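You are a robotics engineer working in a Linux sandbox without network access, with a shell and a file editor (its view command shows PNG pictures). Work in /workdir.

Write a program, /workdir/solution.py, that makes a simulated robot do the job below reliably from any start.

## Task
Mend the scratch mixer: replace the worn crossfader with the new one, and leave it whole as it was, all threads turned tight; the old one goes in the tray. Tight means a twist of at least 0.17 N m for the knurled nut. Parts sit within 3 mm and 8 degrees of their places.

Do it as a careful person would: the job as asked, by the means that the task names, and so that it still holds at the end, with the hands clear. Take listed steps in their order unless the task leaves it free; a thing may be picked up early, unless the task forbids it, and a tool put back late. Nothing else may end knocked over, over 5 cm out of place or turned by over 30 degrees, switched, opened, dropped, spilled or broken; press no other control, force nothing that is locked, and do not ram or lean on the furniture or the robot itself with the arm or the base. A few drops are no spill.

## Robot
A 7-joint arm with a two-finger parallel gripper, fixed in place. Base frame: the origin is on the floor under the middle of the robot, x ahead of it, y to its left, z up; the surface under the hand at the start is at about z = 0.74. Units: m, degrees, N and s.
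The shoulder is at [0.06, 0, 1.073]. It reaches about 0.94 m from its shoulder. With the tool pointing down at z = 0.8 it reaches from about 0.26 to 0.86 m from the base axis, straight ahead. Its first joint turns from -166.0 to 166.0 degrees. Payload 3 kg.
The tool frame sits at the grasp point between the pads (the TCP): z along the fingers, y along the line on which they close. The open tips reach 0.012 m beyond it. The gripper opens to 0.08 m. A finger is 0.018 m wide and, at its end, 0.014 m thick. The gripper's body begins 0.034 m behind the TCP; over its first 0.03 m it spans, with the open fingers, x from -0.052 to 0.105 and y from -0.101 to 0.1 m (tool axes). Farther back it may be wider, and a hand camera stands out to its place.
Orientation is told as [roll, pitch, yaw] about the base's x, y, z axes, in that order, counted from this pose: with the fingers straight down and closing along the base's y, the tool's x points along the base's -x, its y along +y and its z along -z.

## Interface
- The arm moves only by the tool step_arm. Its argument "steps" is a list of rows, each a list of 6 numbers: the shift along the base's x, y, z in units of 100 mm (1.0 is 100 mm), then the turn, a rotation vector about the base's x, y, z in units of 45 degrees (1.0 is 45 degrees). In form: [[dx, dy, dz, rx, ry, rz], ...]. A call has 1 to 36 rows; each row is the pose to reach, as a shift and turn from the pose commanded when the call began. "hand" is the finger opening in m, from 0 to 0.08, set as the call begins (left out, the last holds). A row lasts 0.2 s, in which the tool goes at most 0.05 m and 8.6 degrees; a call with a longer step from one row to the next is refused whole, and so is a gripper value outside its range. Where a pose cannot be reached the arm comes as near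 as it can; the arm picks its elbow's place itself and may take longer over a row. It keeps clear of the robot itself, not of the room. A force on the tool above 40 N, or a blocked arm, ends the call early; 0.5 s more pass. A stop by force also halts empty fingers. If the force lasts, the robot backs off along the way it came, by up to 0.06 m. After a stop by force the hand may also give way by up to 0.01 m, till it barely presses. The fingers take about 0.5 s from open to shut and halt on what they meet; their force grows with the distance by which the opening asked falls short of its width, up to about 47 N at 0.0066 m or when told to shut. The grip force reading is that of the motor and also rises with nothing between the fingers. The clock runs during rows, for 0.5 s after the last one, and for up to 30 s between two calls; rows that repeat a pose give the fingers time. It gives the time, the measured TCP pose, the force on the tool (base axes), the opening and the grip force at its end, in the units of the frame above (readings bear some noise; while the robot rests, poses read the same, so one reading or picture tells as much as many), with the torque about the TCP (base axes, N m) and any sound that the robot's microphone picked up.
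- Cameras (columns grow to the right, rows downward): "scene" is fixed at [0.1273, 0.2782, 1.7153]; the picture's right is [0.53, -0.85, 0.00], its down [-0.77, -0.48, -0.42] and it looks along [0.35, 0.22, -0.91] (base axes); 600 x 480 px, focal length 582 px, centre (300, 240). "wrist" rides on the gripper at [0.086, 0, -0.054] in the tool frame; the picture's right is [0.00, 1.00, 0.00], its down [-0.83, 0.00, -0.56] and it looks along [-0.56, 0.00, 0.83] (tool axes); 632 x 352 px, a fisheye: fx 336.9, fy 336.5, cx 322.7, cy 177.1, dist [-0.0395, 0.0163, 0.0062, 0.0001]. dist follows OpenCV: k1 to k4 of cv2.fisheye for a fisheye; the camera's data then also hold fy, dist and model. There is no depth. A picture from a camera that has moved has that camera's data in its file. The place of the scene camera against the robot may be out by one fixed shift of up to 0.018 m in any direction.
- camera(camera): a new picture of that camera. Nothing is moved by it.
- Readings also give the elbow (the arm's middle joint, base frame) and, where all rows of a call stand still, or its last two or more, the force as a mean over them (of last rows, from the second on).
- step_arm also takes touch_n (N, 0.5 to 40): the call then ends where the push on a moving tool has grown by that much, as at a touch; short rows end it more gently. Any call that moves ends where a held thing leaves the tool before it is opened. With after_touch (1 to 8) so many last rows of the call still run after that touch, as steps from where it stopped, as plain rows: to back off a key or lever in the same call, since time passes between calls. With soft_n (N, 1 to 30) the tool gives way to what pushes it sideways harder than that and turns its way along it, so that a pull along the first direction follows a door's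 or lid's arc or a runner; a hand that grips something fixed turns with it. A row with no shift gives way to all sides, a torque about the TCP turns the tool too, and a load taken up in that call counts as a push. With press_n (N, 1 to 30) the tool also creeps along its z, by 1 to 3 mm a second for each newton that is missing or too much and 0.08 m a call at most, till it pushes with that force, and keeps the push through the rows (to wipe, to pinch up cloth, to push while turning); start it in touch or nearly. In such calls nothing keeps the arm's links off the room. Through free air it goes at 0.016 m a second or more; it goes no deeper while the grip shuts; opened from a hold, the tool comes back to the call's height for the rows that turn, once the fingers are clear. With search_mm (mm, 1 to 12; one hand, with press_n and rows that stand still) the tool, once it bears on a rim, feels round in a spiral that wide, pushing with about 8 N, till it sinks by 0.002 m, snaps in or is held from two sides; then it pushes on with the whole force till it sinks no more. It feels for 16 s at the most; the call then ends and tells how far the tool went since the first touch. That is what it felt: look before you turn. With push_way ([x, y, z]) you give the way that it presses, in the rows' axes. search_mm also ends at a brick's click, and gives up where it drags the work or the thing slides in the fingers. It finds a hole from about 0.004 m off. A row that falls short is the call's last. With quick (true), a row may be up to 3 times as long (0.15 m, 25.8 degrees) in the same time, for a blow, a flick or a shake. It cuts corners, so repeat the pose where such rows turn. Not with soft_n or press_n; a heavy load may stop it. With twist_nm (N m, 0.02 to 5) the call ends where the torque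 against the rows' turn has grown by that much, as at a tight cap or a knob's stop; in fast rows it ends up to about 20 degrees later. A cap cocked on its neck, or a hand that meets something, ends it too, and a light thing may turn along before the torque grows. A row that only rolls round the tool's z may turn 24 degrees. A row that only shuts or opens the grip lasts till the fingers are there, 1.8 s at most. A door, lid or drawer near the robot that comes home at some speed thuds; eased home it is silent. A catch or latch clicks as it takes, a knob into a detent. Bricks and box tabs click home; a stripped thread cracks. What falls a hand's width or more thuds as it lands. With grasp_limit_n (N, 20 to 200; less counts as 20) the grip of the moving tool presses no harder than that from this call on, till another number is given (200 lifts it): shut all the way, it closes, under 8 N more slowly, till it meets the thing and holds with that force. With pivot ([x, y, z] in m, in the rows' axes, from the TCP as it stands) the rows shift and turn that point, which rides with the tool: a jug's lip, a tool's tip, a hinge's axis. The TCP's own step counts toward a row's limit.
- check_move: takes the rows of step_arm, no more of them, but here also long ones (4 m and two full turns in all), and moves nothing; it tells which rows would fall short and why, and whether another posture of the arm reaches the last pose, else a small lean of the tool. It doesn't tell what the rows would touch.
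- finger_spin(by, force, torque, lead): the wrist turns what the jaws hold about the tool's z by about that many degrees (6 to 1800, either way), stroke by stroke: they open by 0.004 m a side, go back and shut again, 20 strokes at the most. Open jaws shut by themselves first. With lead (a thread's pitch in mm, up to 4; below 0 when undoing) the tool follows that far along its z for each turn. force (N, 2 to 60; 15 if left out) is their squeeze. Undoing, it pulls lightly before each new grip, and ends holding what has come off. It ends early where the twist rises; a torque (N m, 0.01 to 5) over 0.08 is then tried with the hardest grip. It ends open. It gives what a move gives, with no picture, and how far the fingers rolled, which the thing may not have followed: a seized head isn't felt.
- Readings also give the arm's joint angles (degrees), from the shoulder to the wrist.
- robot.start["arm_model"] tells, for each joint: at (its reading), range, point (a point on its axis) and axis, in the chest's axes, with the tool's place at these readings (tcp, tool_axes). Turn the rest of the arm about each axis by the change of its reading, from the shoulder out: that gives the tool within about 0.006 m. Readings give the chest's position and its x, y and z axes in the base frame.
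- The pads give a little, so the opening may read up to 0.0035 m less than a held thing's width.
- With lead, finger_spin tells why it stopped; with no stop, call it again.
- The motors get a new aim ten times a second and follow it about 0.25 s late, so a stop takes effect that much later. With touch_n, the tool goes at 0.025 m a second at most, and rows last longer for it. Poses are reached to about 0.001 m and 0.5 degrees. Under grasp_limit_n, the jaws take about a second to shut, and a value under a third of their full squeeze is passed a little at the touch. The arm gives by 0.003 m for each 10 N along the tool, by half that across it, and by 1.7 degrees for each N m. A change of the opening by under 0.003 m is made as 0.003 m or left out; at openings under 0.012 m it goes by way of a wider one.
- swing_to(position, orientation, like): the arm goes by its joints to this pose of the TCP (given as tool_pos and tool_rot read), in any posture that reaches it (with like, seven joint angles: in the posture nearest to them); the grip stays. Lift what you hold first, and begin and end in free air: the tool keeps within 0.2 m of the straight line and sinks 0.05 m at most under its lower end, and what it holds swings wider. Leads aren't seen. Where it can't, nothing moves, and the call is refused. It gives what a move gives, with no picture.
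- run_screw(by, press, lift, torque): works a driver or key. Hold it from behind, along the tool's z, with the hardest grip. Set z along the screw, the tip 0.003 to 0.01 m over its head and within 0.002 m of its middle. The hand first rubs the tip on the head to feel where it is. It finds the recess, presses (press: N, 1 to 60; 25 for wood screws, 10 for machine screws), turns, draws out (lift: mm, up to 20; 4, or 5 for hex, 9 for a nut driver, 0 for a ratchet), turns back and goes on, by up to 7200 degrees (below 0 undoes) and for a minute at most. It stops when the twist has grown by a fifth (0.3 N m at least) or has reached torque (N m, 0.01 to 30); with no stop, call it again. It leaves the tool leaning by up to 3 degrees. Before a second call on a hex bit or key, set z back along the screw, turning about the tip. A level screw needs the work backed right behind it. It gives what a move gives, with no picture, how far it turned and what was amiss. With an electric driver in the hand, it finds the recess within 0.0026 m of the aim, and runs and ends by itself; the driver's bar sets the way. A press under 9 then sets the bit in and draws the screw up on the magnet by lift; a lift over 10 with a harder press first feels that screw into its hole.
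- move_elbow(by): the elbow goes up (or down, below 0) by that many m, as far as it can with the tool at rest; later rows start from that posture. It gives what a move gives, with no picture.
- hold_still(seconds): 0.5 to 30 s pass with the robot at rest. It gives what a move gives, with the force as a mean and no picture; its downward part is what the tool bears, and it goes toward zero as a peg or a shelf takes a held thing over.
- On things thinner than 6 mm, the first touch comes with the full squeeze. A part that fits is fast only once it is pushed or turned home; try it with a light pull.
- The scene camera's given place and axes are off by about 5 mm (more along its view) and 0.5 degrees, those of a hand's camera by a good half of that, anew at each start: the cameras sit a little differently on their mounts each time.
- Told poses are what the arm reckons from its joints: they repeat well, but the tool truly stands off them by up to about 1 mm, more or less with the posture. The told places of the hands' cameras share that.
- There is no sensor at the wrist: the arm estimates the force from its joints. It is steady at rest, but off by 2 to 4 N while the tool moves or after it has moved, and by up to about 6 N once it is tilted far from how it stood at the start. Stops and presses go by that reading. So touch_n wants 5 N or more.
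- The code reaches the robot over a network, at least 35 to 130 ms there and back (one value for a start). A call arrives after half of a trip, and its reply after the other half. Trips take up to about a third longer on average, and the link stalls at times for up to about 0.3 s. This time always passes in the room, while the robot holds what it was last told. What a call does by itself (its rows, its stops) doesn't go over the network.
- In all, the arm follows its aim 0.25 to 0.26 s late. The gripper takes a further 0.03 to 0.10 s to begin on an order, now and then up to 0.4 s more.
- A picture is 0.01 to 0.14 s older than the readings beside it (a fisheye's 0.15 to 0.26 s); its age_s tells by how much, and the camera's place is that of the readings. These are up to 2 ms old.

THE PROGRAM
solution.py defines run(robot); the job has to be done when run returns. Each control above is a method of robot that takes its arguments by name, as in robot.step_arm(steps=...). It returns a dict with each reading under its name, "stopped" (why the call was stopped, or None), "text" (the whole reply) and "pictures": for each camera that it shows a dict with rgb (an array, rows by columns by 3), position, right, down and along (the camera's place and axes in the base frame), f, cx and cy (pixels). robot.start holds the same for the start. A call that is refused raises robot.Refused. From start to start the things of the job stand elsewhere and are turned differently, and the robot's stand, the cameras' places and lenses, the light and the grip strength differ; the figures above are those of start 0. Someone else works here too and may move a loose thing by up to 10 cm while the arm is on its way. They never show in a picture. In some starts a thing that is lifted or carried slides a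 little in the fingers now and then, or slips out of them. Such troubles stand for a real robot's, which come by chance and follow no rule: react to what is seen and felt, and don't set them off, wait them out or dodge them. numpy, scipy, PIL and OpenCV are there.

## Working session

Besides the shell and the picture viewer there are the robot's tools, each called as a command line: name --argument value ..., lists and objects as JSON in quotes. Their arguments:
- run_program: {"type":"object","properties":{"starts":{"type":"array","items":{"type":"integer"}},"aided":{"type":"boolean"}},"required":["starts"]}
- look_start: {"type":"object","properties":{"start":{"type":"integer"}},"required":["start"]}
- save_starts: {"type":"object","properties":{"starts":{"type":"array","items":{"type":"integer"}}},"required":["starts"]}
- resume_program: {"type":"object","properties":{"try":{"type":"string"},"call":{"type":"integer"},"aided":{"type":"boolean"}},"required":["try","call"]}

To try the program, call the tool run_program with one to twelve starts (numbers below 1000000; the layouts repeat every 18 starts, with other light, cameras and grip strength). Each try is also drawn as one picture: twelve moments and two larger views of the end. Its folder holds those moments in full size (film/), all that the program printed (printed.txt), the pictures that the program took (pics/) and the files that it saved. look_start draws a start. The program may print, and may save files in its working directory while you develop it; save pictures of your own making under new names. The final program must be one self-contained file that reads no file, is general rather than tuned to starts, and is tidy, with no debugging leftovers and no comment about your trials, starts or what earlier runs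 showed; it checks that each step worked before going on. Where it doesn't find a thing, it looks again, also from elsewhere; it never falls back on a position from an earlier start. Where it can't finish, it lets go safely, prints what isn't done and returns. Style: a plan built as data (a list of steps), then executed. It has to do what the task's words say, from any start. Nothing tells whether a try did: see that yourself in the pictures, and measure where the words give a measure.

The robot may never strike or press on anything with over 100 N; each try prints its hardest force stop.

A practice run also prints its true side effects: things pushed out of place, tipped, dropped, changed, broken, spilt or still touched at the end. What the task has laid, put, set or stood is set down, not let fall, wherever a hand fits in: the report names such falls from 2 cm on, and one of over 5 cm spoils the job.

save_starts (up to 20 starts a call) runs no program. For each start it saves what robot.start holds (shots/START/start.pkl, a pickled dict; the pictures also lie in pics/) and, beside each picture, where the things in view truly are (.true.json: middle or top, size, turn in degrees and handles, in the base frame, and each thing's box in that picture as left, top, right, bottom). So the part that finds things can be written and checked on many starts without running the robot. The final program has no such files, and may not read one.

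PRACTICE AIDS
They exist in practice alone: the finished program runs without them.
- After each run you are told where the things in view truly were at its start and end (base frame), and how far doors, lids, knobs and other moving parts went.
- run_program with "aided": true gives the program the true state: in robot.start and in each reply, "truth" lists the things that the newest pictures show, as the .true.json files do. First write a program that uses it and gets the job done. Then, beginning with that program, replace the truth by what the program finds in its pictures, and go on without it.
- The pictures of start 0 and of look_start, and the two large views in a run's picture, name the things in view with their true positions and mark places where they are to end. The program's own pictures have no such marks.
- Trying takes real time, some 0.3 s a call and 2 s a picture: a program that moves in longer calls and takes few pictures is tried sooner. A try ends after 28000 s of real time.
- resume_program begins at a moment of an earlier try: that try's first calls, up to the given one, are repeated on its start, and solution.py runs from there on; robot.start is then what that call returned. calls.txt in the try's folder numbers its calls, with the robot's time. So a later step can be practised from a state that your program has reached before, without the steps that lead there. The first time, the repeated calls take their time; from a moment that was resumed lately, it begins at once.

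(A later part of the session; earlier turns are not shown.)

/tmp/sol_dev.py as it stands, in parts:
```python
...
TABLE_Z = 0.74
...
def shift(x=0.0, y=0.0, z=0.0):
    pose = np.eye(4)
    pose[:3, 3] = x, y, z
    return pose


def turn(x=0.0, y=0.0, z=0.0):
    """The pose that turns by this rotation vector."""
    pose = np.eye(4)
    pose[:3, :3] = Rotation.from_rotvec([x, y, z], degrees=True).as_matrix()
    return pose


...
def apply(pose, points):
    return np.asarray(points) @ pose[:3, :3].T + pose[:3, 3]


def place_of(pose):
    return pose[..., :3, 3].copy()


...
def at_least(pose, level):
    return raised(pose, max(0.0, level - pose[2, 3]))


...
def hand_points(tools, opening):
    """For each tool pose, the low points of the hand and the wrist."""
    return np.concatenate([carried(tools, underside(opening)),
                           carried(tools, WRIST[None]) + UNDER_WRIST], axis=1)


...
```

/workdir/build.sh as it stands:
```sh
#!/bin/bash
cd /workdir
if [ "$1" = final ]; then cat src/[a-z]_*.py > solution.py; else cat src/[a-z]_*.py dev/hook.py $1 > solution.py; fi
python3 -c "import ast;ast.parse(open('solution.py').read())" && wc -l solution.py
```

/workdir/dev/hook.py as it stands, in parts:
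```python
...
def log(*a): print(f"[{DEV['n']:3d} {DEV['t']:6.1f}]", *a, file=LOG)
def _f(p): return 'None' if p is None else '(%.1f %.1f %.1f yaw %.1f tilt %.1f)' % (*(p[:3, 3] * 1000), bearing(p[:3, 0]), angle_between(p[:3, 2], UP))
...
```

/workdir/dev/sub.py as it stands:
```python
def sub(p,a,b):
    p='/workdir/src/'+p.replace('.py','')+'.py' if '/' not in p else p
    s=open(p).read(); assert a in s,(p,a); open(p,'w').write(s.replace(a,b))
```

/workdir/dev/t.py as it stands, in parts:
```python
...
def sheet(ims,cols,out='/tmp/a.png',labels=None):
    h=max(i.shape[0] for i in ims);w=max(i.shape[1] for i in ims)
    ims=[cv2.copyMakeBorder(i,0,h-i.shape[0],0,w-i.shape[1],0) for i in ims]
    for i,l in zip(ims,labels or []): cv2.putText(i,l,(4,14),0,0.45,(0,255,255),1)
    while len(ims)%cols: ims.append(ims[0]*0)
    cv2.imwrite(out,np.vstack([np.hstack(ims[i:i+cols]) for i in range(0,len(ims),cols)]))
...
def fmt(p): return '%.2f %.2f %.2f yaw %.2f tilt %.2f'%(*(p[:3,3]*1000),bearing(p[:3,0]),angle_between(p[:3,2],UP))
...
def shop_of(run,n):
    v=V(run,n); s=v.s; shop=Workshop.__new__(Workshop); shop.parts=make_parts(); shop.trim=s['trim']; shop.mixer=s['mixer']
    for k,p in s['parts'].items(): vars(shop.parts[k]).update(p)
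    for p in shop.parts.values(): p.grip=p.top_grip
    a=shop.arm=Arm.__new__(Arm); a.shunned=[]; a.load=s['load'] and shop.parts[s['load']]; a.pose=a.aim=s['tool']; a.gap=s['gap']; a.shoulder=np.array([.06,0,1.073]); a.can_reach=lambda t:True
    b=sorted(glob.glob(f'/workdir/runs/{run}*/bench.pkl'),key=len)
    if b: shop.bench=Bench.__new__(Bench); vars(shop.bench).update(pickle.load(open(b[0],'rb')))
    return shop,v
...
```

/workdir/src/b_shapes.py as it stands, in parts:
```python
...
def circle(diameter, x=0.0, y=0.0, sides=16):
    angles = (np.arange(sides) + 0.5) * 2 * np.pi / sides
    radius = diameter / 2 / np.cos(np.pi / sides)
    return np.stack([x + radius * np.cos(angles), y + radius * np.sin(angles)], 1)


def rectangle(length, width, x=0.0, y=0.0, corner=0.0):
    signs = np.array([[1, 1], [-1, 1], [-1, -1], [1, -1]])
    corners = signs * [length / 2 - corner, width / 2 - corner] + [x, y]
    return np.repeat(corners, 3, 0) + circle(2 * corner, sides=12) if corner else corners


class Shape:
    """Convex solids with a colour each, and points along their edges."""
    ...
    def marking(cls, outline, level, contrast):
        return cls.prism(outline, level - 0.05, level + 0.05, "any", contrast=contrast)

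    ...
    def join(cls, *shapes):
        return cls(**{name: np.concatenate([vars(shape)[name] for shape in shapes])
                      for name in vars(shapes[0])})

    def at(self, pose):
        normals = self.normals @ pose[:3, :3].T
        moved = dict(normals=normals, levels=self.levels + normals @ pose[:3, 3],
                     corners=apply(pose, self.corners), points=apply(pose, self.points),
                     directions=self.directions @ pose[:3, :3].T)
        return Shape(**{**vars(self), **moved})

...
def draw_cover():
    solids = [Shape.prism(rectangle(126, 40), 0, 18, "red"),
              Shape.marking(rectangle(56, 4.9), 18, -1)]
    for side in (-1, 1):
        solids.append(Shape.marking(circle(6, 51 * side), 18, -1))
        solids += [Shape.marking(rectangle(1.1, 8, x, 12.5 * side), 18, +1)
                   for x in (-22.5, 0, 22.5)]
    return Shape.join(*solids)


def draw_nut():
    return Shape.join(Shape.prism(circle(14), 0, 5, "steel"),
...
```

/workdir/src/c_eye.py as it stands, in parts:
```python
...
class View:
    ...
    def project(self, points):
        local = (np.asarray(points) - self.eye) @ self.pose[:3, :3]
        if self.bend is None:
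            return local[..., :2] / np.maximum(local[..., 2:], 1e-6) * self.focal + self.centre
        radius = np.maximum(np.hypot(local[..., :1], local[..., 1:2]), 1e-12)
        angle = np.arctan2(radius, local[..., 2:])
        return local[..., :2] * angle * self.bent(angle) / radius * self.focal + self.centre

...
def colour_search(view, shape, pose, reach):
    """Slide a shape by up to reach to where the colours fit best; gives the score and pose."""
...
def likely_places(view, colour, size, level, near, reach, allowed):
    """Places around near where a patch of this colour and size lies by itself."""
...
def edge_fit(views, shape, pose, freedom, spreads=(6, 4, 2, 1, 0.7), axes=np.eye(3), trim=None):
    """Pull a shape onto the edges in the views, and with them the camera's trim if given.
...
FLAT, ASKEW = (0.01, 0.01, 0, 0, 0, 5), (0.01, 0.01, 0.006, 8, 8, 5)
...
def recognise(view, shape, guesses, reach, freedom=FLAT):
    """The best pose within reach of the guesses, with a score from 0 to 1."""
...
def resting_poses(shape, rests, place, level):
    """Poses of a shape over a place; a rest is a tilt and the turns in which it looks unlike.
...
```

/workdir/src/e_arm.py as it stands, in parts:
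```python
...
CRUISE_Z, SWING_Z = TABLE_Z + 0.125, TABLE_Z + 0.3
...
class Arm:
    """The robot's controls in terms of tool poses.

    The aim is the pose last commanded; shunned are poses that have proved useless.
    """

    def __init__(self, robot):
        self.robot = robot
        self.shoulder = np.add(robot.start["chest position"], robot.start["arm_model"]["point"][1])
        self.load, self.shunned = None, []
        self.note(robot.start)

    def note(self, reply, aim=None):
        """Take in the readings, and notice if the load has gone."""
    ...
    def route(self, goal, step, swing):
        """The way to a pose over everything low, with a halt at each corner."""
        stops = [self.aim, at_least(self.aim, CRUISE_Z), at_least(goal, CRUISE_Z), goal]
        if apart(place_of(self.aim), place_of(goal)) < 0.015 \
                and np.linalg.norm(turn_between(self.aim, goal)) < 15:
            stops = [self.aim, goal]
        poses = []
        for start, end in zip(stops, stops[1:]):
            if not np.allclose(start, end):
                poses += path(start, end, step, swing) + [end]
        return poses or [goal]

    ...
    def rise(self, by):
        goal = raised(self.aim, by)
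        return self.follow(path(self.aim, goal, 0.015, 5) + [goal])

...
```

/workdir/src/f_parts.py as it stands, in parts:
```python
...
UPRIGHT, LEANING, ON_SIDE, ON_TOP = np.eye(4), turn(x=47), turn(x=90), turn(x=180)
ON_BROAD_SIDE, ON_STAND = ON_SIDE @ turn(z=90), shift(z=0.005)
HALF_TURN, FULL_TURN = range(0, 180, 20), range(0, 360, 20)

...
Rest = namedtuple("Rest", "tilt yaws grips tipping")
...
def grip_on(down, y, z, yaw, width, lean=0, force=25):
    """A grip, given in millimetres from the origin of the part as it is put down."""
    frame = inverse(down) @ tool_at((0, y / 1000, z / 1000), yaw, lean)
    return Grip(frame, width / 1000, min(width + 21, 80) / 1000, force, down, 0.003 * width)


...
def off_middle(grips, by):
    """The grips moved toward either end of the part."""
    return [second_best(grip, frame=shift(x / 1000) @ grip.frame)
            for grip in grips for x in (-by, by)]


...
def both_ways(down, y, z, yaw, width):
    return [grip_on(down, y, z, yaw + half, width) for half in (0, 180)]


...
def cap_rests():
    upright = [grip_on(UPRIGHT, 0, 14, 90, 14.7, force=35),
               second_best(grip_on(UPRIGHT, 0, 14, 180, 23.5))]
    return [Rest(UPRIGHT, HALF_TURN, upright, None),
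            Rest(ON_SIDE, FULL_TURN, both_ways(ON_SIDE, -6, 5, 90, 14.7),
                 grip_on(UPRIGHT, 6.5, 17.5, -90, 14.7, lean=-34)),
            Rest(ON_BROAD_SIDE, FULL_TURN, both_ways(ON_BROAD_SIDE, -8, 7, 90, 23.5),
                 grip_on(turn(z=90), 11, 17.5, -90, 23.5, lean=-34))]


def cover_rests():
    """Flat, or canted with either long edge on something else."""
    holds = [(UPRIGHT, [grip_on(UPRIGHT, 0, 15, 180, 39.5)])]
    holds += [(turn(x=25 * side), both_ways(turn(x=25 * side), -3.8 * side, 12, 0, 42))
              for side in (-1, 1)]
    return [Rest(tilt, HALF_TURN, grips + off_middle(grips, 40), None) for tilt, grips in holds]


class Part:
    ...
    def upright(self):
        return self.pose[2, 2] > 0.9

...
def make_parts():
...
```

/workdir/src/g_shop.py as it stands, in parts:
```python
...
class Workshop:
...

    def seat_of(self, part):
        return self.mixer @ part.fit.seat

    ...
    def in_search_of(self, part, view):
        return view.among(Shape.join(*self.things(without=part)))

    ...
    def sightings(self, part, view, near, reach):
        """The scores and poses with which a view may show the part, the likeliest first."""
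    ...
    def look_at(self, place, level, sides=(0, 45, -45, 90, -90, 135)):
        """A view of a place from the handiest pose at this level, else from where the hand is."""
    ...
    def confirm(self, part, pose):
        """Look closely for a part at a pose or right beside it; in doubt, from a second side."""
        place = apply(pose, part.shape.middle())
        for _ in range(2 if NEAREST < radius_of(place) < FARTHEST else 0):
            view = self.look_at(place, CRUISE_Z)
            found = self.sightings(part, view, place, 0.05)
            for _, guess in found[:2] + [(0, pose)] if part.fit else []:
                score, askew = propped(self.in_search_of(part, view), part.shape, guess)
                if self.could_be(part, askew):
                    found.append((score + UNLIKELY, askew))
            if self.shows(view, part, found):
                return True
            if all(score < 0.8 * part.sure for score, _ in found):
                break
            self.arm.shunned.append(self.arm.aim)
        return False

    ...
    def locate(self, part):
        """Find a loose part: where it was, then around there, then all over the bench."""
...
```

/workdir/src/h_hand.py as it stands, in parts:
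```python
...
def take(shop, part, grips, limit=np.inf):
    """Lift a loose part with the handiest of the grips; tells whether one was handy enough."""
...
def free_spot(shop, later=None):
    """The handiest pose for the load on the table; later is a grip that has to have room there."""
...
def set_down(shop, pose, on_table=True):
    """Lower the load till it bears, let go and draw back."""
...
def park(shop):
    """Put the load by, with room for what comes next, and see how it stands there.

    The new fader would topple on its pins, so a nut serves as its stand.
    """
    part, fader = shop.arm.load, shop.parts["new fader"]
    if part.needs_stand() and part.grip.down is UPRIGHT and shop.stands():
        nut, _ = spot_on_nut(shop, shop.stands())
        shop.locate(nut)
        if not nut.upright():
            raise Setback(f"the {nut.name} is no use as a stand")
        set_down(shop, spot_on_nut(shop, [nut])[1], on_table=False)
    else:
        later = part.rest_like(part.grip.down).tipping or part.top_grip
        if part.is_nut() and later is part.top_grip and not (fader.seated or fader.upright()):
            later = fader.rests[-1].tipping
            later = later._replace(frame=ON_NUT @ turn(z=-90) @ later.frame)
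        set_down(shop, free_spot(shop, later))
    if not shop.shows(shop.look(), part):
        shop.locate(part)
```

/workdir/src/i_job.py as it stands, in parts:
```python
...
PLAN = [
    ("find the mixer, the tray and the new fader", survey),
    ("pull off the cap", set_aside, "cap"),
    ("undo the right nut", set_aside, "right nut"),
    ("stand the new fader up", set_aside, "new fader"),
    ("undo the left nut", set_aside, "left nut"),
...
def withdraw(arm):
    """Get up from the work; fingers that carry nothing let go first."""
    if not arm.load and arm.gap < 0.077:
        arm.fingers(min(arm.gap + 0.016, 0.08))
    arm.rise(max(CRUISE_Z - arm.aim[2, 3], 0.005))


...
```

```bash
cd /workdir; cat dev/t.py; cat src/d_bench.py | sed -n 1,200p; cat dev/onholder.py
```

```text
import sys,pickle,json,time,glob
sys.path.insert(0,'/workdir/dev')
for _f in sorted(glob.glob('/workdir/src/[a-y]_*.py')): exec(compile(open(_f).read(),_f,'exec'))
def L(run,tag): return pickle.load(open(f'/workdir/runs/{run}/{tag}.pkl','rb'))
def toolpose(d):
    T=np.eye(4); T[:3,:3]=d['R']; T[:3,3]=d['p']; return T
def mkview(d,trim=np.eye(4)): return View(d['pic'],trim,draw_fingers(d['gap']).at(toolpose(d)))
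def tr(d,name): return [t for t in d['truth'] if t['name']==name]
def overlay(view,placed,sc=3,crop=True,pad=25,gain=None,screen=False):
    ch,n,st,s=edge_profiles(view,placed,6); uv=view.project(placed.points[ch])
    rgb=view.rgb-2; lo=np.zeros(2,int); hi=view.size
    if crop and len(uv): lo=np.maximum(uv.min(0)-pad,0).astype(int); hi=np.minimum(uv.max(0)+pad,view.size).astype(int)
    im=rgb[lo[1]:hi[1],lo[0]:hi[0]]; im=im*(gain or 200/np.percentile(im,99))
    if screen: im=im.copy(); im[view.hidden()[lo[1]:hi[1],lo[0]:hi[0]]]+=[0,0,50]
    if sc>20: sc=sc/max(im.shape[:2])
    im=cv2.resize(im.clip(0,255).astype(np.uint8)[...,::-1],None,fx=sc,fy=sc,interpolation=cv2.INTER_CUBIC)
    if len(uv):
        p,w=edge_peaks(st,s); sup=(w*np.exp(-.5*(p/1.2)**2)).max(1)
        for q,k in zip(uv,sup): cv2.circle(im,tuple(np.int32(((q-lo+.5)*sc-.5)*16)),16,(0,int(255*k),int(255*(1-k))),-1,cv2.LINE_AA,4)
    return im
def sheet(ims,cols,out='/tmp/a.png',labels=None):
    h=max(i.shape[0] for i in ims);w=max(i.shape[1] for i in ims)
    ims=[cv2.copyMakeBorder(i,0,h-i.shape[0],0,w-i.shape[1],0) for i in ims]
    for i,l in zip(ims,labels or []): cv2.putText(i,l,(4,14),0,0.45,(0,255,255),1)
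    while len(ims)%cols: ims.append(ims[0]*0)
    cv2.imwrite(out,np.vstack([np.hstack(ims[i:i+cols]) for i in range(0,len(ims),cols)]))
def whole(cap=True,nuts=True,cover=True):
    s=[draw_mixer(),draw_fader('rust','any').at(shift(z=.055))]
    if cover: s.append(draw_cover().at(shift(z=.055)))
    if nuts: s+=[draw_nut().at(shift(x,0,.073)) for x in (-.051,.051)]
    if cap: s.append(draw_cap().at(shift(z=.075)))
    return Shape.join(*s)
def fmt(p): return '%.2f %.2f %.2f yaw %.2f tilt %.2f'%(*(p[:3,3]*1000),bearing(p[:3,0]),angle_between(p[:3,2],UP))
def fmtt(t): return str(np.round(t[:3,3]*1000,2))+str(np.round(turn_between(np.eye(4),t),2))

def lying(t):
    u=heading(t['yaw']-90); c=np.array(t['centre'])-0.010*u; c[2]=.751
    return shift(*c)@turn(z=t['yaw'])@turn(x=90)
def truth(s):
    T = {}
    for c in ['scene', 'wrist']:
        for t in json.load(open(f'/workdir/shots/{s}/pics/000_{c}.true.json'))['things']: T[t['name']] = t
    return T
def start(s): return pickle.load(open(f'/workdir/shots/{s}/start.pkl', 'rb'))
def err(p,q,per=360): return 'none' if p is None else '%.1f/%.1f'%(apart(p[:3,3],q[:3,3])*1000,wrap(bearing(p[:3,0])-bearing(q[:3,0]),per))

def V(run,n):
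    d=pickle.load(open(sorted(glob.glob(f'/workdir/runs/{run}*/v{n:03d}.pkl'),key=len)[0],'rb')); s=d['state']
    v=View(d['pic'],s['trim'],draw_fingers(s['gap']).at(s['tool'])) if 'dist' in d['pic'] and d['pic'].get('model')=='fisheye' else View(d['pic'])
    v.d=d; v.s=s; return v
def shop_of(run,n):
    v=V(run,n); s=v.s; shop=Workshop.__new__(Workshop); shop.parts=make_parts(); shop.trim=s['trim']; shop.mixer=s['mixer']
    for k,p in s['parts'].items(): vars(shop.parts[k]).update(p)
    for p in shop.parts.values(): p.grip=p.top_grip
    a=shop.arm=Arm.__new__(Arm); a.shunned=[]; a.load=s['load'] and shop.parts[s['load']]; a.pose=a.aim=s['tool']; a.gap=s['gap']; a.shoulder=np.array([.06,0,1.073]); a.can_reach=lambda t:True
    b=sorted(glob.glob(f'/workdir/runs/{run}*/bench.pkl'),key=len)
    if b: shop.bench=Bench.__new__(Bench); vars(shop.bench).update(pickle.load(open(b[0],'rb')))
    return shop,v
def draw_map(shop,marks=(),sc=3):
    h=np.max([shop.bench.heights,*map(shop.bench.heights_of,shop.things())],0); im=np.zeros(h.shape+(3,),np.uint8); im[shop.bench.table]=(60,90,60)
    im[h>0]=cv2.applyColorMap(np.uint8(np.clip(h/.1,0,1)*255),cv2.COLORMAP_JET)[h>0]
    im=cv2.resize(im,None,fx=sc,fy=sc,interpolation=cv2.INTER_NEAREST)
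    for pts,col in marks:
        for p in pts: q=((p[:2]-shop.bench.corner)/shop.bench.CELL+.5)*sc; cv2.circle(im,(int(q[1]),int(q[0])),1,col,-1)
    a=shop.bench.cells(np.array([.15,-.45]))*sc; b=shop.bench.cells(np.array([1.0,.85]))*sc
    return im[a[0]:b[0],a[1]:b[1]][::-1,::-1].copy()

# ------------------------------------------------------------------ room on the table

BUMP = 4.0  # the cost of a pose in which the hand would meet something


def underside(opening):
    """Points on the lower side of the fingers, the palm and the camera, in the tool frame."""
    points = [(x, side * (500 * opening + out + thick), z)
              for side in (-1, 1) for x in (-9, 0, 9) for thick in (0, 7, 14)
              for out, z in ((0, 12), (8, -8), (18, -24))]
    points += [(x, y, z) for y in np.linspace(-101, 101, 15)
               for x, z in ((-51, -44), (-34, -38), (-17, -34), (0, -34), (17, -34), (34, -38))]
    points += [(x, y, z) for y in np.linspace(-45, 45, 7)
               for x, z in ((50, -39), (66, -39), (82, -39), (94, -48), (105, -58))]
    return np.array(points) / 1000


WRIST = np.array([0.0, 0.0, -0.207])
UNDER_WRIST = np.vstack([np.c_[circle(width, sides=sides), np.full(sides, -0.085)]
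                         for width, sides in ((0.08, 6), (0.16, 12), (0.24, 18))])


def carried(poses, points):
    """For each pose, where these points of its frame are."""
    return points @ poses[:, :3, :3].transpose(0, 2, 1) + poses[:, None, :3, 3]


def hand_points(tools, opening):
    """For each tool pose, the low points of the hand and the wrist."""
    return np.concatenate([carried(tools, underside(opening)),
                           carried(tools, WRIST[None]) + UNDER_WRIST], axis=1)


class Bench:
    """The heights of what stands on the table, carved out of pictures from several sides."""

    CELL = 0.005
    SPAN = 0.75
    LEVELS = (0.0, 0.015, 0.03, 0.045, 0.06, 0.09, 0.13, 0.3)

    def __init__(self, views, centre):
        self.corner = np.asarray(centre)[:2] - self.SPAN
        count = int(2 * self.SPAN / self.CELL)
        places = self.corner + self.CELL * np.moveaxis(np.indices((count, count)), 0, -1)
        open_air = []
        for level in self.LEVELS[:-1]:
            points = np.dstack([places, np.full((count, count), TABLE_Z + level)])
            fringe = np.ones((1, 1) if level else (7, 7))
            seen = [view.sample(cv2.erode(view.match("table"), fringe), view.project(points), 0.0)
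                    for view in views]
            open_air.append(np.max(seen, 0) > 0.7)
        self.heights = np.array(self.LEVELS)[np.argmax(open_air + [np.ones_like(open_air[0])], 0)]
        for index in (1, 2):
            filled = ndimage.binary_opening(~open_air[index], iterations=2)
            self.heights = np.maximum(self.heights, filled * self.LEVELS[index])
        patches, _ = ndimage.label(ndimage.binary_opening(open_air[0], iterations=2))
        top = places[patches == 1 + np.bincount(patches[patches > 0] - 1, minlength=1).argmax()]
        self.table = self.patch(top)
        self.heights[self.patch(np.vstack([top, circle(0.3)])) & ~self.table] = 0

    def cells(self, points):
        cells = np.round((np.asarray(points)[..., :2] - self.corner) / self.CELL)
        return np.int32(np.clip(cells, 0, len(self.heights) - 1))

    def patch(self, points):
        """The cells within the convex outline of the points."""
        mask = np.zeros(self.heights.shape, np.uint8)
        if len(points):
            cv2.fillConvexPoly(mask, cv2.convexHull(self.cells(points)[:, ::-1].copy()), 1)
        return mask > 0

    def places(self):
        """A grid of places on the table, and how far each is from its edge."""
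        cells = np.argwhere(self.table[::4, ::4]) * 4
        margins = self.CELL * ndimage.distance_transform_edt(self.table)
        return self.corner + self.CELL * cells, margins[tuple(cells.T)]

    def block(self, points):
        self.heights = np.maximum(self.heights, 0.03 * self.patch(points))

    def forget(self, shape):
        """Take a thing out of the map, to be put in from its drawing wherever it is."""
        self.heights[ndimage.binary_dilation(self.patch(shape.corners), iterations=3)] = 0

    def heights_of(self, shape):
        return np.max([self.patch(corners) * (corners[:, 2].max() - TABLE_Z)
                       for corners in shape.solids()], 0)

    def crowding(self, points, mixer, things):
        """For each row of points, how much they are in or close to something."""
        rows, columns = np.moveaxis(self.cells(points), -1, 0)
        delicate = self.heights_of(mixer)
        everything = np.max([self.heights, delicate, *map(self.heights_of, things)], 0)

        def depths(heights, margin):
            near = ndimage.maximum_filter(heights, 2 * margin + 1)[rows, columns]
            return np.clip(TABLE_Z + near + 0.004 - points[..., 2], 0, 0.015) * (near > 0)

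        inland = ndimage.binary_erosion(self.table, iterations=4)[rows, columns]
        bumps = sum(weight * (inland & (depths(heights, 1) > 0.004)).any(-1)
                    for heights, weight in ((everything, 1), (delicate, 2)))
        return BUMP * bumps + sum(weight * depths(everything, margin).sum(-1)
                                  for margin, weight in ((0, 30), (2, 5), (5, 1)))

# ---- dev: let each part fall on the holder once
_park = park
DONE = set()
def park(shop):
    arm, part = shop.arm, shop.arm.load
    if part.name in DONE or part.name == 'left nut' and 0: return _park(shop)
    DONE.add(part.name)
    rng = DEV.setdefault('rng', np.random.default_rng(int(abs(shop.mixer[:2, 3] @ [1e5, 1e7]))))
    h = shop.parts['holder'].pose
    place = apply(h, (rng.uniform(-.035, .035), rng.uniform(-.012, .012), 0.014))
    now = arm.pose @ part.hold
    goal = shift(*(place - part.shape.at(now).middle())[:2], place[2] + rng.uniform(0.005, 0.03) - part.shape.at(now).foot()) @ arm.pose
    arm.travel(raised(goal, 0.05)); arm.feel(goal)
    log('>>>>> DROP', part.name, _f(arm.pose @ part.hold))
    arm.unload(); part.pose = raised(part.pose, 0.08); arm.fingers(min(0.08, part.grip.width + 0.02))
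    raise Setback('dropped ' + part.name)
PLAN[:] = PLAN[:6]
```

```bash
cd /workdir; python3 - <<'E'
exec(open('/workdir/dev/t.py').read())
ims=[]
for n in (108,109,110,111):
    shop,v=shop_of('059_start104',n)
    pose=shift(.514,.0828,.74)@turn(z=15.1)
    xs=np.arange(-70,70,.15); ys=np.arange(-26,26,.15)
    pts=np.stack(np.broadcast_arrays(xs[None,:],ys[:,None],18),-1)/1000
    im=cv2.remap(v.rgb,np.float32(v.project(apply(pose,pts))),None,cv2.INTER_CUBIC)
    im=np.uint8(np.clip(im*230/np.percentile(im,99),0,255))[...,::-1].copy()
    for x in range(-60,61,10): cv2.line(im,(int((x+70)/.15),0),(int((x+70)/.15),12),(255,255,255))
    for y in range(-20,21,5): cv2.line(im,(0,int((y+26)/.15)),(12,int((y+26)/.15)),(255,255,255))
    ims.append(im)
sheet(ims[1:],1)
E
```

```text
(no output)
```

View /tmp/a.png

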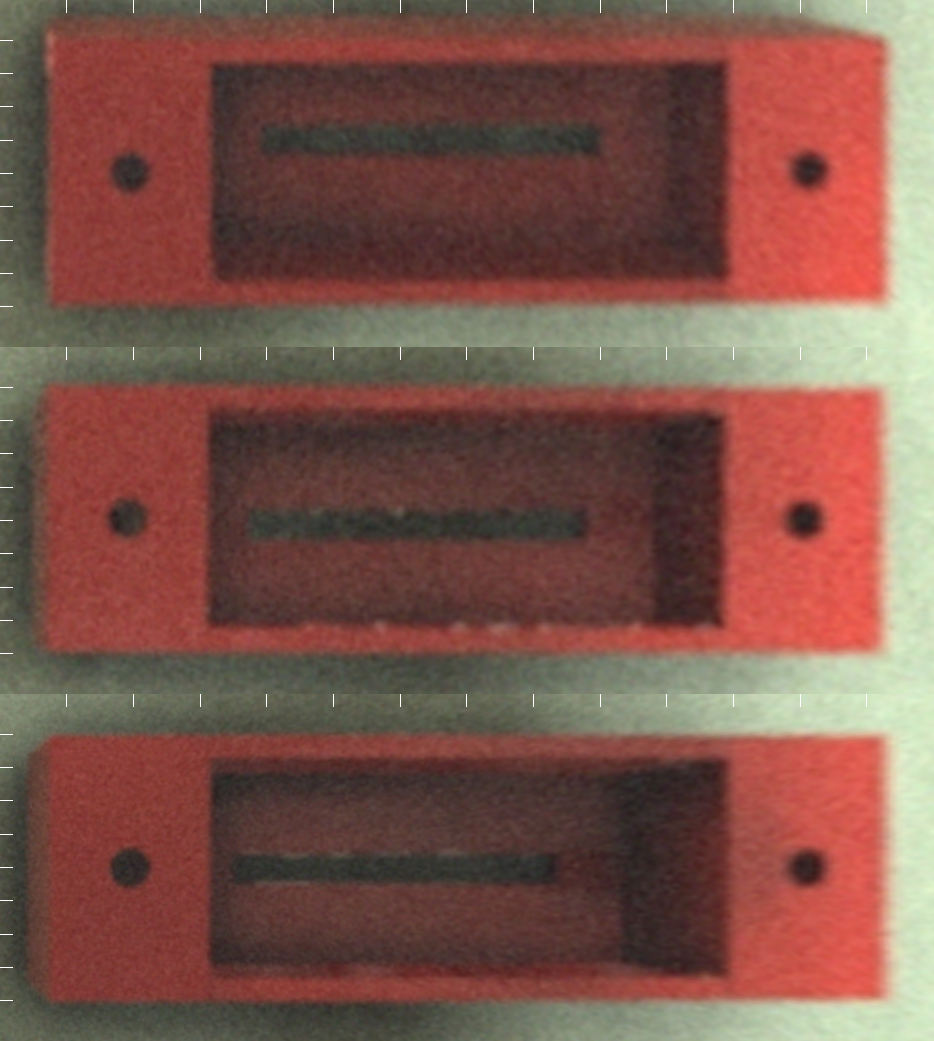

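```bash
cd /workdir; python3 - <<'E'
exec(open('/workdir/dev/sub.py').read())
sub('b_shapes','''                   for x in (-22.5, 0, 22.5)]
    return Shape.join(*solids)
''','''                   for x in (-22.5, 0, 22.5)]
    hollows = [rectangle(77.4, 32.6), circle(6, -51), circle(6, 51)]
    solids += [Shape.marking(outline, 0, -1).at(turn(x=180)) for outline in hollows]
    return Shape.join(*solids)
''')
sub('f_parts','''ON_BROAD_SIDE, ON_STAND = ON_SIDE @ turn(z=90), shift(z=0.005)
''','''ON_END, ON_STAND = ON_SIDE @ turn(z=90), shift(z=0.005)
''')
sub('f_parts','''Rest(ON_BROAD_SIDE, FULL_TURN, both_ways(ON_BROAD_SIDE, -8, 7, 90, 23.5),''','''Rest(ON_END, FULL_TURN, both_ways(ON_END, -8, 7, 90, 23.5),''')
sub('f_parts','''    """Flat, or canted with either long edge on something else."""
    holds = [(UPRIGHT, [grip_on(UPRIGHT, 0, 15, 180, 39.5)])]
    holds += [(turn(x=25 * side), both_ways(turn(x=25 * side), -3.8 * side, 12, 0, 42))
              for side in (-1, 1)]
    return [Rest(tilt, HALF_TURN, grips + off_middle(grips, 40), None) for tilt, grips in holds]
''','''    """It may be canted on something else. One that has rolled over is righted by way of its end."""
    def lying(tilt, yaws, grips, tipping=None):
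        return Rest(tilt, yaws, grips + off_middle(grips, 40), tipping)

    canted = [lying(turn(x=25 * side), HALF_TURN,
                    both_ways(turn(x=25 * side), -3.8 * side, 12, 0, 42)) for side in (-1, 1)]
    return [lying(UPRIGHT, HALF_TURN, [grip_on(UPRIGHT, 0, 15, 180, 39.5)]), *canted,
            lying(ON_TOP, HALF_TURN, [grip_on(ON_TOP, 0, -3, 180, 39.5)],
                  grip_on(ON_END, -1, 50, -90, 39.5, lean=-45, force=45)),
            lying(ON_SIDE, FULL_TURN, both_ways(ON_SIDE, -9, 12, 0, 17.5),
                  grip_on(shift(0.009) @ turn(y=-90), 10, 52, -90, 17.5, lean=-45, force=45)),
            Rest(ON_END, FULL_TURN, both_ways(ON_END, -9, 53, 90, 39.5),
                 grip_on(turn(z=90), 50, 17, 90, 39.5, lean=45, force=45))]
''')
sub('e_arm','''    The aim is the pose last commanded; shunned are poses that have proved useless.
''','''    The aim is the pose last commanded; shunned are poses that have proved useless.
    The tool goes from place to place at the cruise level.
''')
sub('e_arm','''        self.load, self.shunned = None, []
''','''        self.load, self.shunned, self.cruise = None, [], CRUISE_Z
''')
sub('e_arm','''at_least(self.aim, CRUISE_Z), at_least(goal, CRUISE_Z)''','''at_least(self.aim, self.cruise), at_least(goal, self.cruise)''')
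sub('g_shop','''            view = self.look_at(place, CRUISE_Z)
''','''            view = self.look_at(place, self.arm.cruise)
''')
sub('i_job','''    arm.rise(max(CRUISE_Z - arm.aim[2, 3], 0.005))''','''    arm.rise(max(arm.cruise - arm.aim[2, 3], 0.005))''')
sub('i_job','''        shop.locate(part)
    if part.seated:
        unseat''','''        shop.locate(part)
    shop.allow_headroom()
    if part.seated:
        unseat''')
sub('g_shop','''    def seat_of(self, part):''','''    def allow_headroom(self):
        """While the cover is being righted, it stands tall or hangs far below the hand."""
        cover = self.parts["cover"]
        self.arm.cruise = CRUISE_Z + (0.0 if cover.seated or cover.upright() else 0.1)

    def seat_of(self, part):''')
E
python3 - <<'E'
exec(open('/workdir/dev/t.py').read())
print(np.round(ON_END,2)[:3,:3])
p=make_parts()['cover']
for r in p.rests[3:]:
    g=r.tipping; rp=resting_poses(p.shape,[(r.tilt,[0])],(0,0),0)[0]; dp=resting_poses(p.shape,[(g.down,[0])],(0,0),0)[0]
    for nm,q in (('pick',rp),('put',dp)):
        t=q@g.frame; print(nm,np.round(t[:3,3]*1000),'z',np.round(t[:3,2],2),'x',np.round(t[:3,0],2),'low',np.round(hand_points(t[None],g.opening)[0,:,2].min()*1000))
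for n in (108,109,110,111):
    shop,v=shop_of('059_start104',n); c=shop.parts['cover']; t=time.time()
    print(n,[(round(s,2),fmt(q)) for s,q in shop.sightings(c,v,np.array([.514,.083,.74]),.05)],round(time.time()-t,1))
E
cat dev/regr.py | head -40
```

```text
[[ 0. -1.  0.]
 [ 0.  0. -1.]
 [ 1.  0.  0.]]
pick [50. -0. 17.] z [-0.71  0.   -0.71] x [-0.71  0.    0.71] low 2.0
put [  0.   8. 113.] z [ 0.   -0.71 -0.71] x [-0.    0.71 -0.71] low 80.0
pick [52. -0. 30.] z [-0.71  0.   -0.71] x [-0.71  0.    0.71] low 15.0
put [  0.  10. 115.] z [ 0.   -0.71 -0.71] x [-0.    0.71 -0.71] low 82.0
pick [  0.  -8. 113.] z [-0.    0.71 -0.71] x [-0.   -0.71 -0.71] low 80.0
put [ 0. 50. 17.] z [-0.   -0.71 -0.71] x [-0.   -0.71  0.71] low 2.0
108 [(0.47, '514.16 82.76 740.05 yaw 15.07 tilt 0.00')] 1.1
109 [(0.71, '514.50 82.57 758.05 yaw 14.93 tilt 180.00')] 1.0
110 [(0.72, '513.92 82.43 758.05 yaw 15.27 tilt 180.00')] 1.0
111 [(0.71, '514.26 82.89 758.05 yaw 15.09 tilt 180.00')] 1.1
import sys
exec(open('/workdir/dev/t.py').read())
import re,os
from multiprocessing import Pool
def job(run):
    log=open(f'/workdir/runs/{run}/log.txt').read().split('\n')
    out=[]; last=None; wide=[]
    views=[int(re.search(r'view (\d+)',l).group(1)) for l in log[:[i for i,l in enumerate(log) if 'sightings tray' in l][0]] if ' view ' in l]
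    wide=views[-6:]
    end=[int(re.search(r'view (\d+)',l).group(1)) for l in log[[i for i,l in enumerate(log) if 'pull off the cap' in l][0]:] if ' view ' in l][0]
    ref=V(run,end).s['parts']
    for name in ('tray','new fader'):
        res=[]
        for n in wide[:2]:
            shop,v=shop_of(run,n); p=shop.parts[name]
            if name!='tray': shop.parts['tray'].pose=ref['tray']['pose']
            shop.mixer=V(run,end).s['mixer']
            res+=shop.sightings(p,v,place_of(shop.mixer),0.45)
        t=apply(ref[name]['pose'],p.shape.middle())
        good=[s for s,q in res if apart(apply(q,p.shape.middle()),t)<0.03]; bad=[s for s,q in res if apart(apply(q,p.shape.middle()),t)>=0.03]
        out.append('%s %.2f/%.2f'%(name[:4],max(good,default=0),max(bad,default=0)))
    return run+' '+' '.join(out)
if __name__=='__main__':
    cv2.setNumThreads(1)
    runs=sorted(os.path.basename(r) for pat in sys.argv[1:] for r in glob.glob(f'/workdir/runs/{pat}_*'))
    with Pool(os.cpu_count()) as p:
        for l in p.imap(job,runs): print(l)
```

```bash
cd /workdir; python3 - <<'E'
exec(open('/workdir/dev/sub.py').read())
sub('f_parts','grip_on(ON_END, -1, 50,','grip_on(ON_END, 0, 50,')
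sub('f_parts','turn(z=90), 50, 17,','turn(z=90), 50, 18,')
exec(open('/workdir/dev/t.py').read())
for n in (108,109,111):
    shop,v=shop_of('059_start104',n); c=shop.parts['cover']; v=shop.in_search_of(c,v)
    print(likely_places(v,'red',.083,.749,np.array([.514,.083,.74]),.05,lambda p:True))
    for tilt in (UPRIGHT,ON_TOP):
        q=resting_poses(c.shape,[(tilt,[15])],(.514,.083),.74)
        print(n,'%.2f'%recognise(v,c.shape,q,.015)[0],'%.2f'%colour_search(v,c.shape,q[0],0)[0],'%.2f'%edge_fit([v],c.shape,q[0],FLAT)[1], [round(colour_search(v,c.shape,q[0],r)[0],2) for r in (.015,.04)])
E
cat > dev/roll.py <<'E'

# ---- dev: lay the cover on its side or upside down, then forget about it
def roll_over(shop, part):
    k = 3 + int(abs(shop.mixer[:2, 3] @ [1e5, 1e7])) % 2
    rest, end = part.rests[k], part.rests[5]
    shop.arm.cruise = CRUISE_Z + 0.1
    if part.upright():
        if not shop.arm.load: take(shop, part, [end.tipping._replace(down=ON_END)])
        set_down(shop, free_spot(shop, rest.tipping))
    if not shop.arm.load:
        shop.locate(part)
        take(shop, part, [rest.tipping._replace(down=rest.tilt)])
    set_down(shop, free_spot(shop))
    log('>>>>> DROP', part.name, _f(part.pose)); print('laid', k)
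    part.pose = shift(*place_of(part.pose)[:2] + 0.02, TABLE_Z + 0.08)
    withdraw(shop.arm); shop.arm.cruise = CRUISE_Z
PLAN[:] = [PLAN[i] for i in (0, 1, 2, 4, 5)] + [('roll', roll_over, 'cover'), PLAN[8]]
E
./build.sh dev/roll.py
```

```text
[[0.495125 0.0745   0.749   ]]
108 0.47 0.81 0.52 [0.81, 0.81]
108 0.73 0.82 0.80 [0.82, 0.82]
[[0.52625 0.09525 0.749  ]]
109 0.45 0.77 0.50 [0.77, 0.77]
109 0.71 0.76 0.79 [0.76, 0.76]
[[0.52625  0.084875 0.749   ]]
111 0.48 0.71 0.57 [0.71, 0.71]
111 0.71 0.79 0.80 [0.79, 0.79]
1843 solution.py
```

run_program --starts '[108,109,110,111]'

```text
start 108: the program ran to its end; ended at 439 s after 243 calls; force stops 0; side effects: none; picture: runs/061_start108/film.png
truly, at the start (base frame, m): scratch mixer middle [0.443, 0.406, 0.781], turned -101.0 degrees; fader cover middle [0.369, 0.42, 0.804], turned -101.0 degrees; fader cap middle [0.369, 0.42, 0.824], turned -101.0 degrees; new crossfader middle [0.658, 0.228, 0.751], turned 13.0 degrees; knurled nut middle [0.378, 0.47, 0.82], turned -101.0 degrees; knurled nut middle [0.359, 0.37, 0.82], turned -101.0 degrees; worn crossfader middle [0.369, 0.42, 0.805], turned -101.0 degrees; scrap tray top [0.471, 0.618, 0.744], turned -100.0 degrees
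truly, at the end (base frame, m): scratch mixer middle [0.442, 0.405, 0.781], turned -100.0 degrees; fader cover middle [0.463, 0.094, 0.749], turned -167.0 degrees; fader cap middle [0.394, 0.229, 0.749], turned -15.0 degrees; new crossfader middle [0.658, 0.228, 0.751], turned 13.0 degrees; knurled nut middle [0.415, 0.17, 0.748], turned -76.0 degrees; knurled nut middle [0.594, 0.17, 0.748], turned -141.0 degrees; worn crossfader middle [0.367, 0.418, 0.805], turned -100.0 degrees; scrap tray top [0.471, 0.618, 0.744], turned -100.0 degrees; ear pad middle [0.625, -0.015, 0.749], turned -90.0 degrees; grille cap middle [0.53, -0.01, 0.75], turned -90.0 degrees; spare part holder middle [0.485, 0.21, 0.747], turned -90.0 degrees; scratch mixer channel two gain knob middle [0.512, 0.328, 0.803], turned to 0.0 degrees (shut -140.0, open 140.0); speaker driver middle [0.435, -0.01, 0.748], turned -90.0 degrees; ear cup middle [0.555, -0.141, 0.753], turned -90.0 degrees; scratch mixer channel two fader middle [0.464, 0.36, 0.801], slid to 0.036 (shut 0.0, open 0.045); felt ring middle [0.435, -0.09, 0.749], turned -90.0 degrees
truly, parts that move: scratch mixer channel two fader slides from 0 (shut) to 45 (open) mm: 36 at the start, 36 to 36 on the way, 36 at the end; scratch mixer channel one fader slides from 0 (shut) to 45 (open) mm: 36 at the start, 36 to 36 on the way, 36 at the end; scratch mixer channel two gain knob turns from -140 (shut) to 140 (open) degrees: 0 at the start, 0 to 0 on the way, 0 at the end; scratch mixer channel one gain knob turns from -140 (shut) to 140 (open) degrees: 0 at the start, 0 to 0 on the way, 0 at the end
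roll: the cover is no longer where it was
roll: the fingers missed the cover
roll: the fingers missed the cover
roll: the fingers missed the cover
roll: the fingers missed the cover
roll: the fingers missed the cover
roll: the fingers missed the cover
roll: the fingers missed the cover
roll: the fingers missed the cover
roll: the fingers missed the cover
roll: the fingers missed the cover
roll: the fingers missed the cover
roll: the fingers missed the cover
roll: the fingers missed the cover
Not done: roll; put the cover back
t=439 calls=243 cpu=29

start 109: the program ran to its end; ended at 510 s after 270 calls; force stops 0; side effects: none; picture: runs/061_start109/film.png
truly, at the start (base frame, m): scratch mixer middle [0.652, 0.472, 0.781], turned -85.0 degrees; fader cover middle [0.576, 0.466, 0.804], turned -85.0 degrees; fader cap middle [0.576, 0.466, 0.824], turned -85.0 degrees; new crossfader middle [0.725, 0.285, 0.751], turned -24.0 degrees; knurled nut middle [0.572, 0.517, 0.82], turned -85.0 degrees; knurled nut middle [0.581, 0.415, 0.82], turned -85.0 degrees; worn crossfader middle [0.576, 0.466, 0.805], turned -85.0 degrees; scrap tray top [0.52, 0.67, 0.744], turned -83.0 degrees
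truly, at the end (base frame, m): scratch mixer middle [0.652, 0.472, 0.781], turned -85.0 degrees; fader cover middle [0.576, 0.467, 0.804], turned -86.0 degrees; fader cap middle [0.481, 0.322, 0.749], turned -15.0 degrees; new crossfader middle [0.725, 0.285, 0.751], turned -24.0 degrees; knurled nut middle [0.681, 0.221, 0.748], turned -103.0 degrees; knurled nut middle [0.481, 0.241, 0.748], turned -76.0 degrees; worn crossfader middle [0.576, 0.466, 0.805], turned -85.0 degrees; scrap tray top [0.52, 0.67, 0.744], turned -83.0 degrees; scratch mixer channel two fader middle [0.684, 0.435, 0.801], slid to 0.036 (shut 0.0, open 0.045); scratch mixer channel one fader middle [0.678, 0.515, 0.801], slid to 0.036 (shut 0.0, open 0.045); scratch mixer channel two gain knob middle [0.739, 0.416, 0.803], turned to -0.0 degrees (shut -140.0, open 140.0); scratch mixer channel one gain knob middle [0.728, 0.543, 0.803], turned to -0.0 degrees (shut -140.0, open 140.0); spare part holder middle [0.585, 0.26, 0.747], turned -90.0 degrees; tray middle [0.52, 0.67, 0.752], turned -83.0 degrees; leaflet middle [0.905, 0.506, 0.873], turned -93.0 degrees; speaker driver middle [0.535, 0.04, 0.748], turned -90.0 degrees
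truly, parts that move: scratch mixer channel one fader slides from 0 (shut) to 45 (open) mm: 36 at the start, 36 to 36 on the way, 36 at the end; scratch mixer channel two fader slides from 0 (shut) to 45 (open) mm: 36 at the start, 36 to 36 on the way, 36 at the end; scratch mixer channel one gain knob turns from -140 (shut) to 140 (open) degrees: 0 at the start, 0 to 0 on the way, -0 at the end; scratch mixer channel two gain knob turns from -140 (shut) to 140 (open) degrees: 0 at the start, 0 to 0 on the way, -0 at the end
untwist 155 [124.8, 11.5, -112.0, 140.5, 15.7, 44.9, -58.5]
roll: the cover is no longer where it was
laid 4
put the cover back: the cover is no longer where it was
put the cover back: the cover slipped out of the fingers
Done: the new fader is in, the mixer is whole and the worn fader is in the tray.
t=510 calls=270 cpu=54

start 110: the program ran to its end; ended at 520 s after 278 calls; force stops 0; side effects: none; picture: runs/061_start110/film.png
truly, at the start (base frame, m): scratch mixer middle [0.687, 0.442, 0.781], turned -96.0 degrees; fader cover middle [0.612, 0.451, 0.804], turned -96.0 degrees; fader cap middle [0.612, 0.451, 0.824], turned -96.0 degrees; new crossfader middle [0.465, 0.373, 0.751], turned 172.0 degrees; knurled nut middle [0.617, 0.501, 0.82], turned -96.0 degrees; knurled nut middle [0.606, 0.4, 0.82], turned -96.0 degrees; worn crossfader middle [0.612, 0.451, 0.805], turned -96.0 degrees; scrap tray top [0.578, 0.636, 0.744], turned -96.0 degrees; speaker driver middle [0.535, 0.04, 0.748], turned -90.0 degrees; felt ring middle [0.535, -0.04, 0.749], turned -90.0 degrees; grille cap middle [0.63, 0.04, 0.75], turned -90.0 degrees; spare part holder middle [0.585, 0.26, 0.747], turned -90.0 degrees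; ear cup middle [0.655, -0.091, 0.753], turned -90.0 degrees; ear pad middle [0.725, 0.035, 0.749], turned -90.0 degrees; end cap middle [0.464, -0.28, 0.76], turned -90.0 degrees; foam grip middle [0.52, -0.28, 0.76], turned -177.0 degrees
truly, at the end (base frame, m): scratch mixer middle [0.687, 0.443, 0.781], turned -96.0 degrees; fader cover middle [0.612, 0.45, 0.804], turned 84.0 degrees; fader cap middle [0.492, 0.288, 0.749], turned -15.0 degrees; new crossfader middle [0.465, 0.373, 0.751], turned 172.0 degrees; knurled nut middle [0.692, 0.268, 0.748], turned -102.0 degrees; worn crossfader middle [0.612, 0.451, 0.805], turned -96.0 degrees; scrap tray top [0.578, 0.636, 0.744], turned -96.0 degrees; scratch mixer channel two fader middle [0.712, 0.4, 0.801], slid to 0.036 (shut 0.0, open 0.045); scratch mixer channel one fader middle [0.721, 0.479, 0.801], slid to 0.036 (shut 0.0, open 0.045); scratch mixer channel two gain knob middle [0.762, 0.37, 0.803], turned to 0.0 degrees (shut -140.0, open 140.0); scratch mixer channel one gain knob middle [0.776, 0.497, 0.803], turned to 0.0 degrees (shut -140.0, open 140.0); tray middle [0.578, 0.636, 0.752], turned -96.0 degrees; spare part holder middle [0.585, 0.26, 0.747], turned -90.0 degrees; leaflet middle [0.949, 0.444, 0.873], turned -89.0 degrees; grille cap middle [0.63, 0.04, 0.75], turned -90.0 degrees; speaker driver middle [0.535, 0.04, 0.748], turned -90.0 degrees
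truly, parts that move: scratch mixer channel two fader slides from 0 (shut) to 45 (open) mm: 36 at the start, 36 to 36 on the way, 36 at the end; scratch mixer channel one fader slides from 0 (shut) to 45 (open) mm: 36 at the start, 36 to 36 on the way, 36 at the end; scratch mixer channel two gain knob turns from -140 (shut) to 140 (open) degrees: 0 at the start, 0 to 0 on the way, 0 at the end; scratch mixer channel one gain knob turns from -140 (shut) to 140 (open) degrees: 0 at the start, 0 to 0 on the way, 0 at the end
laid 3
put the cover back: the cover is no longer where it was
put the cover back: the cover is no longer where it was
Done: the new fader is in, the mixer is whole and the worn fader is in the tray.
t=520 calls=278 cpu=55

start 111: the program ran to its end; ended at 542 s after 268 calls; force stops 0; side effects: none; picture: runs/061_start111/film.png
truly, at the start (base frame, m): scratch mixer middle [0.68, 0.472, 0.781], turned -88.0 degrees; fader cover middle [0.604, 0.47, 0.804], turned -88.0 degrees; fader cap middle [0.604, 0.47, 0.824], turned -88.0 degrees; new crossfader middle [0.472, 0.348, 0.751], turned -81.0 degrees; knurled nut middle [0.602, 0.52, 0.82], turned -88.0 degrees; knurled nut middle [0.605, 0.419, 0.82], turned -88.0 degrees; worn crossfader middle [0.604, 0.47, 0.805], turned -88.0 degrees; scrap tray top [0.542, 0.658, 0.744], turned -88.0 degrees; speaker driver middle [0.535, 0.04, 0.748], turned -90.0 degrees; spare part holder middle [0.585, 0.26, 0.747], turned -90.0 degrees; felt ring middle [0.535, -0.04, 0.749], turned -90.0 degrees; grille cap middle [0.63, 0.04, 0.75], turned -90.0 degrees
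truly, at the end (base frame, m): scratch mixer middle [0.678, 0.471, 0.781], turned -88.0 degrees; fader cover middle [0.603, 0.469, 0.804], turned 92.0 degrees; fader cap middle [0.687, 0.275, 0.749], turned -15.0 degrees; new crossfader middle [0.472, 0.348, 0.751], turned -81.0 degrees; knurled nut middle [0.466, 0.196, 0.748], turned -90.0 degrees; knurled nut middle [0.467, 0.256, 0.748], turned -80.0 degrees; worn crossfader middle [0.602, 0.469, 0.805], turned -88.0 degrees; scrap tray top [0.542, 0.658, 0.744], turned -88.0 degrees; scratch mixer channel two fader middle [0.709, 0.432, 0.801], slid to 0.036 (shut 0.0, open 0.045); scratch mixer channel one fader middle [0.707, 0.512, 0.801], slid to 0.036 (shut 0.0, open 0.045); scratch mixer channel two gain knob middle [0.763, 0.41, 0.803], turned to 0.0 degrees (shut -140.0, open 140.0); scratch mixer channel one gain knob middle [0.758, 0.538, 0.803], turned to 0.0 degrees (shut -140.0, open 140.0); tray middle [0.542, 0.658, 0.752], turned -88.0 degrees; spare part holder middle [0.585, 0.26, 0.747], turned -90.0 degrees; leaflet middle [0.953, 0.39, 0.873], turned -88.0 degrees; grille cap middle [0.63, 0.04, 0.75], turned -90.0 degrees
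truly, parts that move: scratch mixer channel two fader slides from 0 (shut) to 45 (open) mm: 36 at the start, 36 to 36 on the way, 36 at the end; scratch mixer channel one fader slides from 0 (shut) to 45 (open) mm: 36 at the start, 36 to 36 on the way, 36 at the end; scratch mixer channel two gain knob turns from -140 (shut) to 140 (open) degrees: 0 at the start, 0 to 0 on the way, 0 at the end; scratch mixer channel one gain knob turns from -140 (shut) to 140 (open) degrees: 0 at the start, 0 to 0 on the way, 0 at the end
laid 3
untwist 189 [133.2, -18.4, -132.2, 152.1, -42.1, 20.4, -185.2]
untwist 197 [156.7, -19.5, -154.9, 151.5, -37.2, 13.5, -188.2]
Done: the new fader is in, the mixer is whole and the worn fader is in the tray.
t=542 calls=268 cpu=51
```

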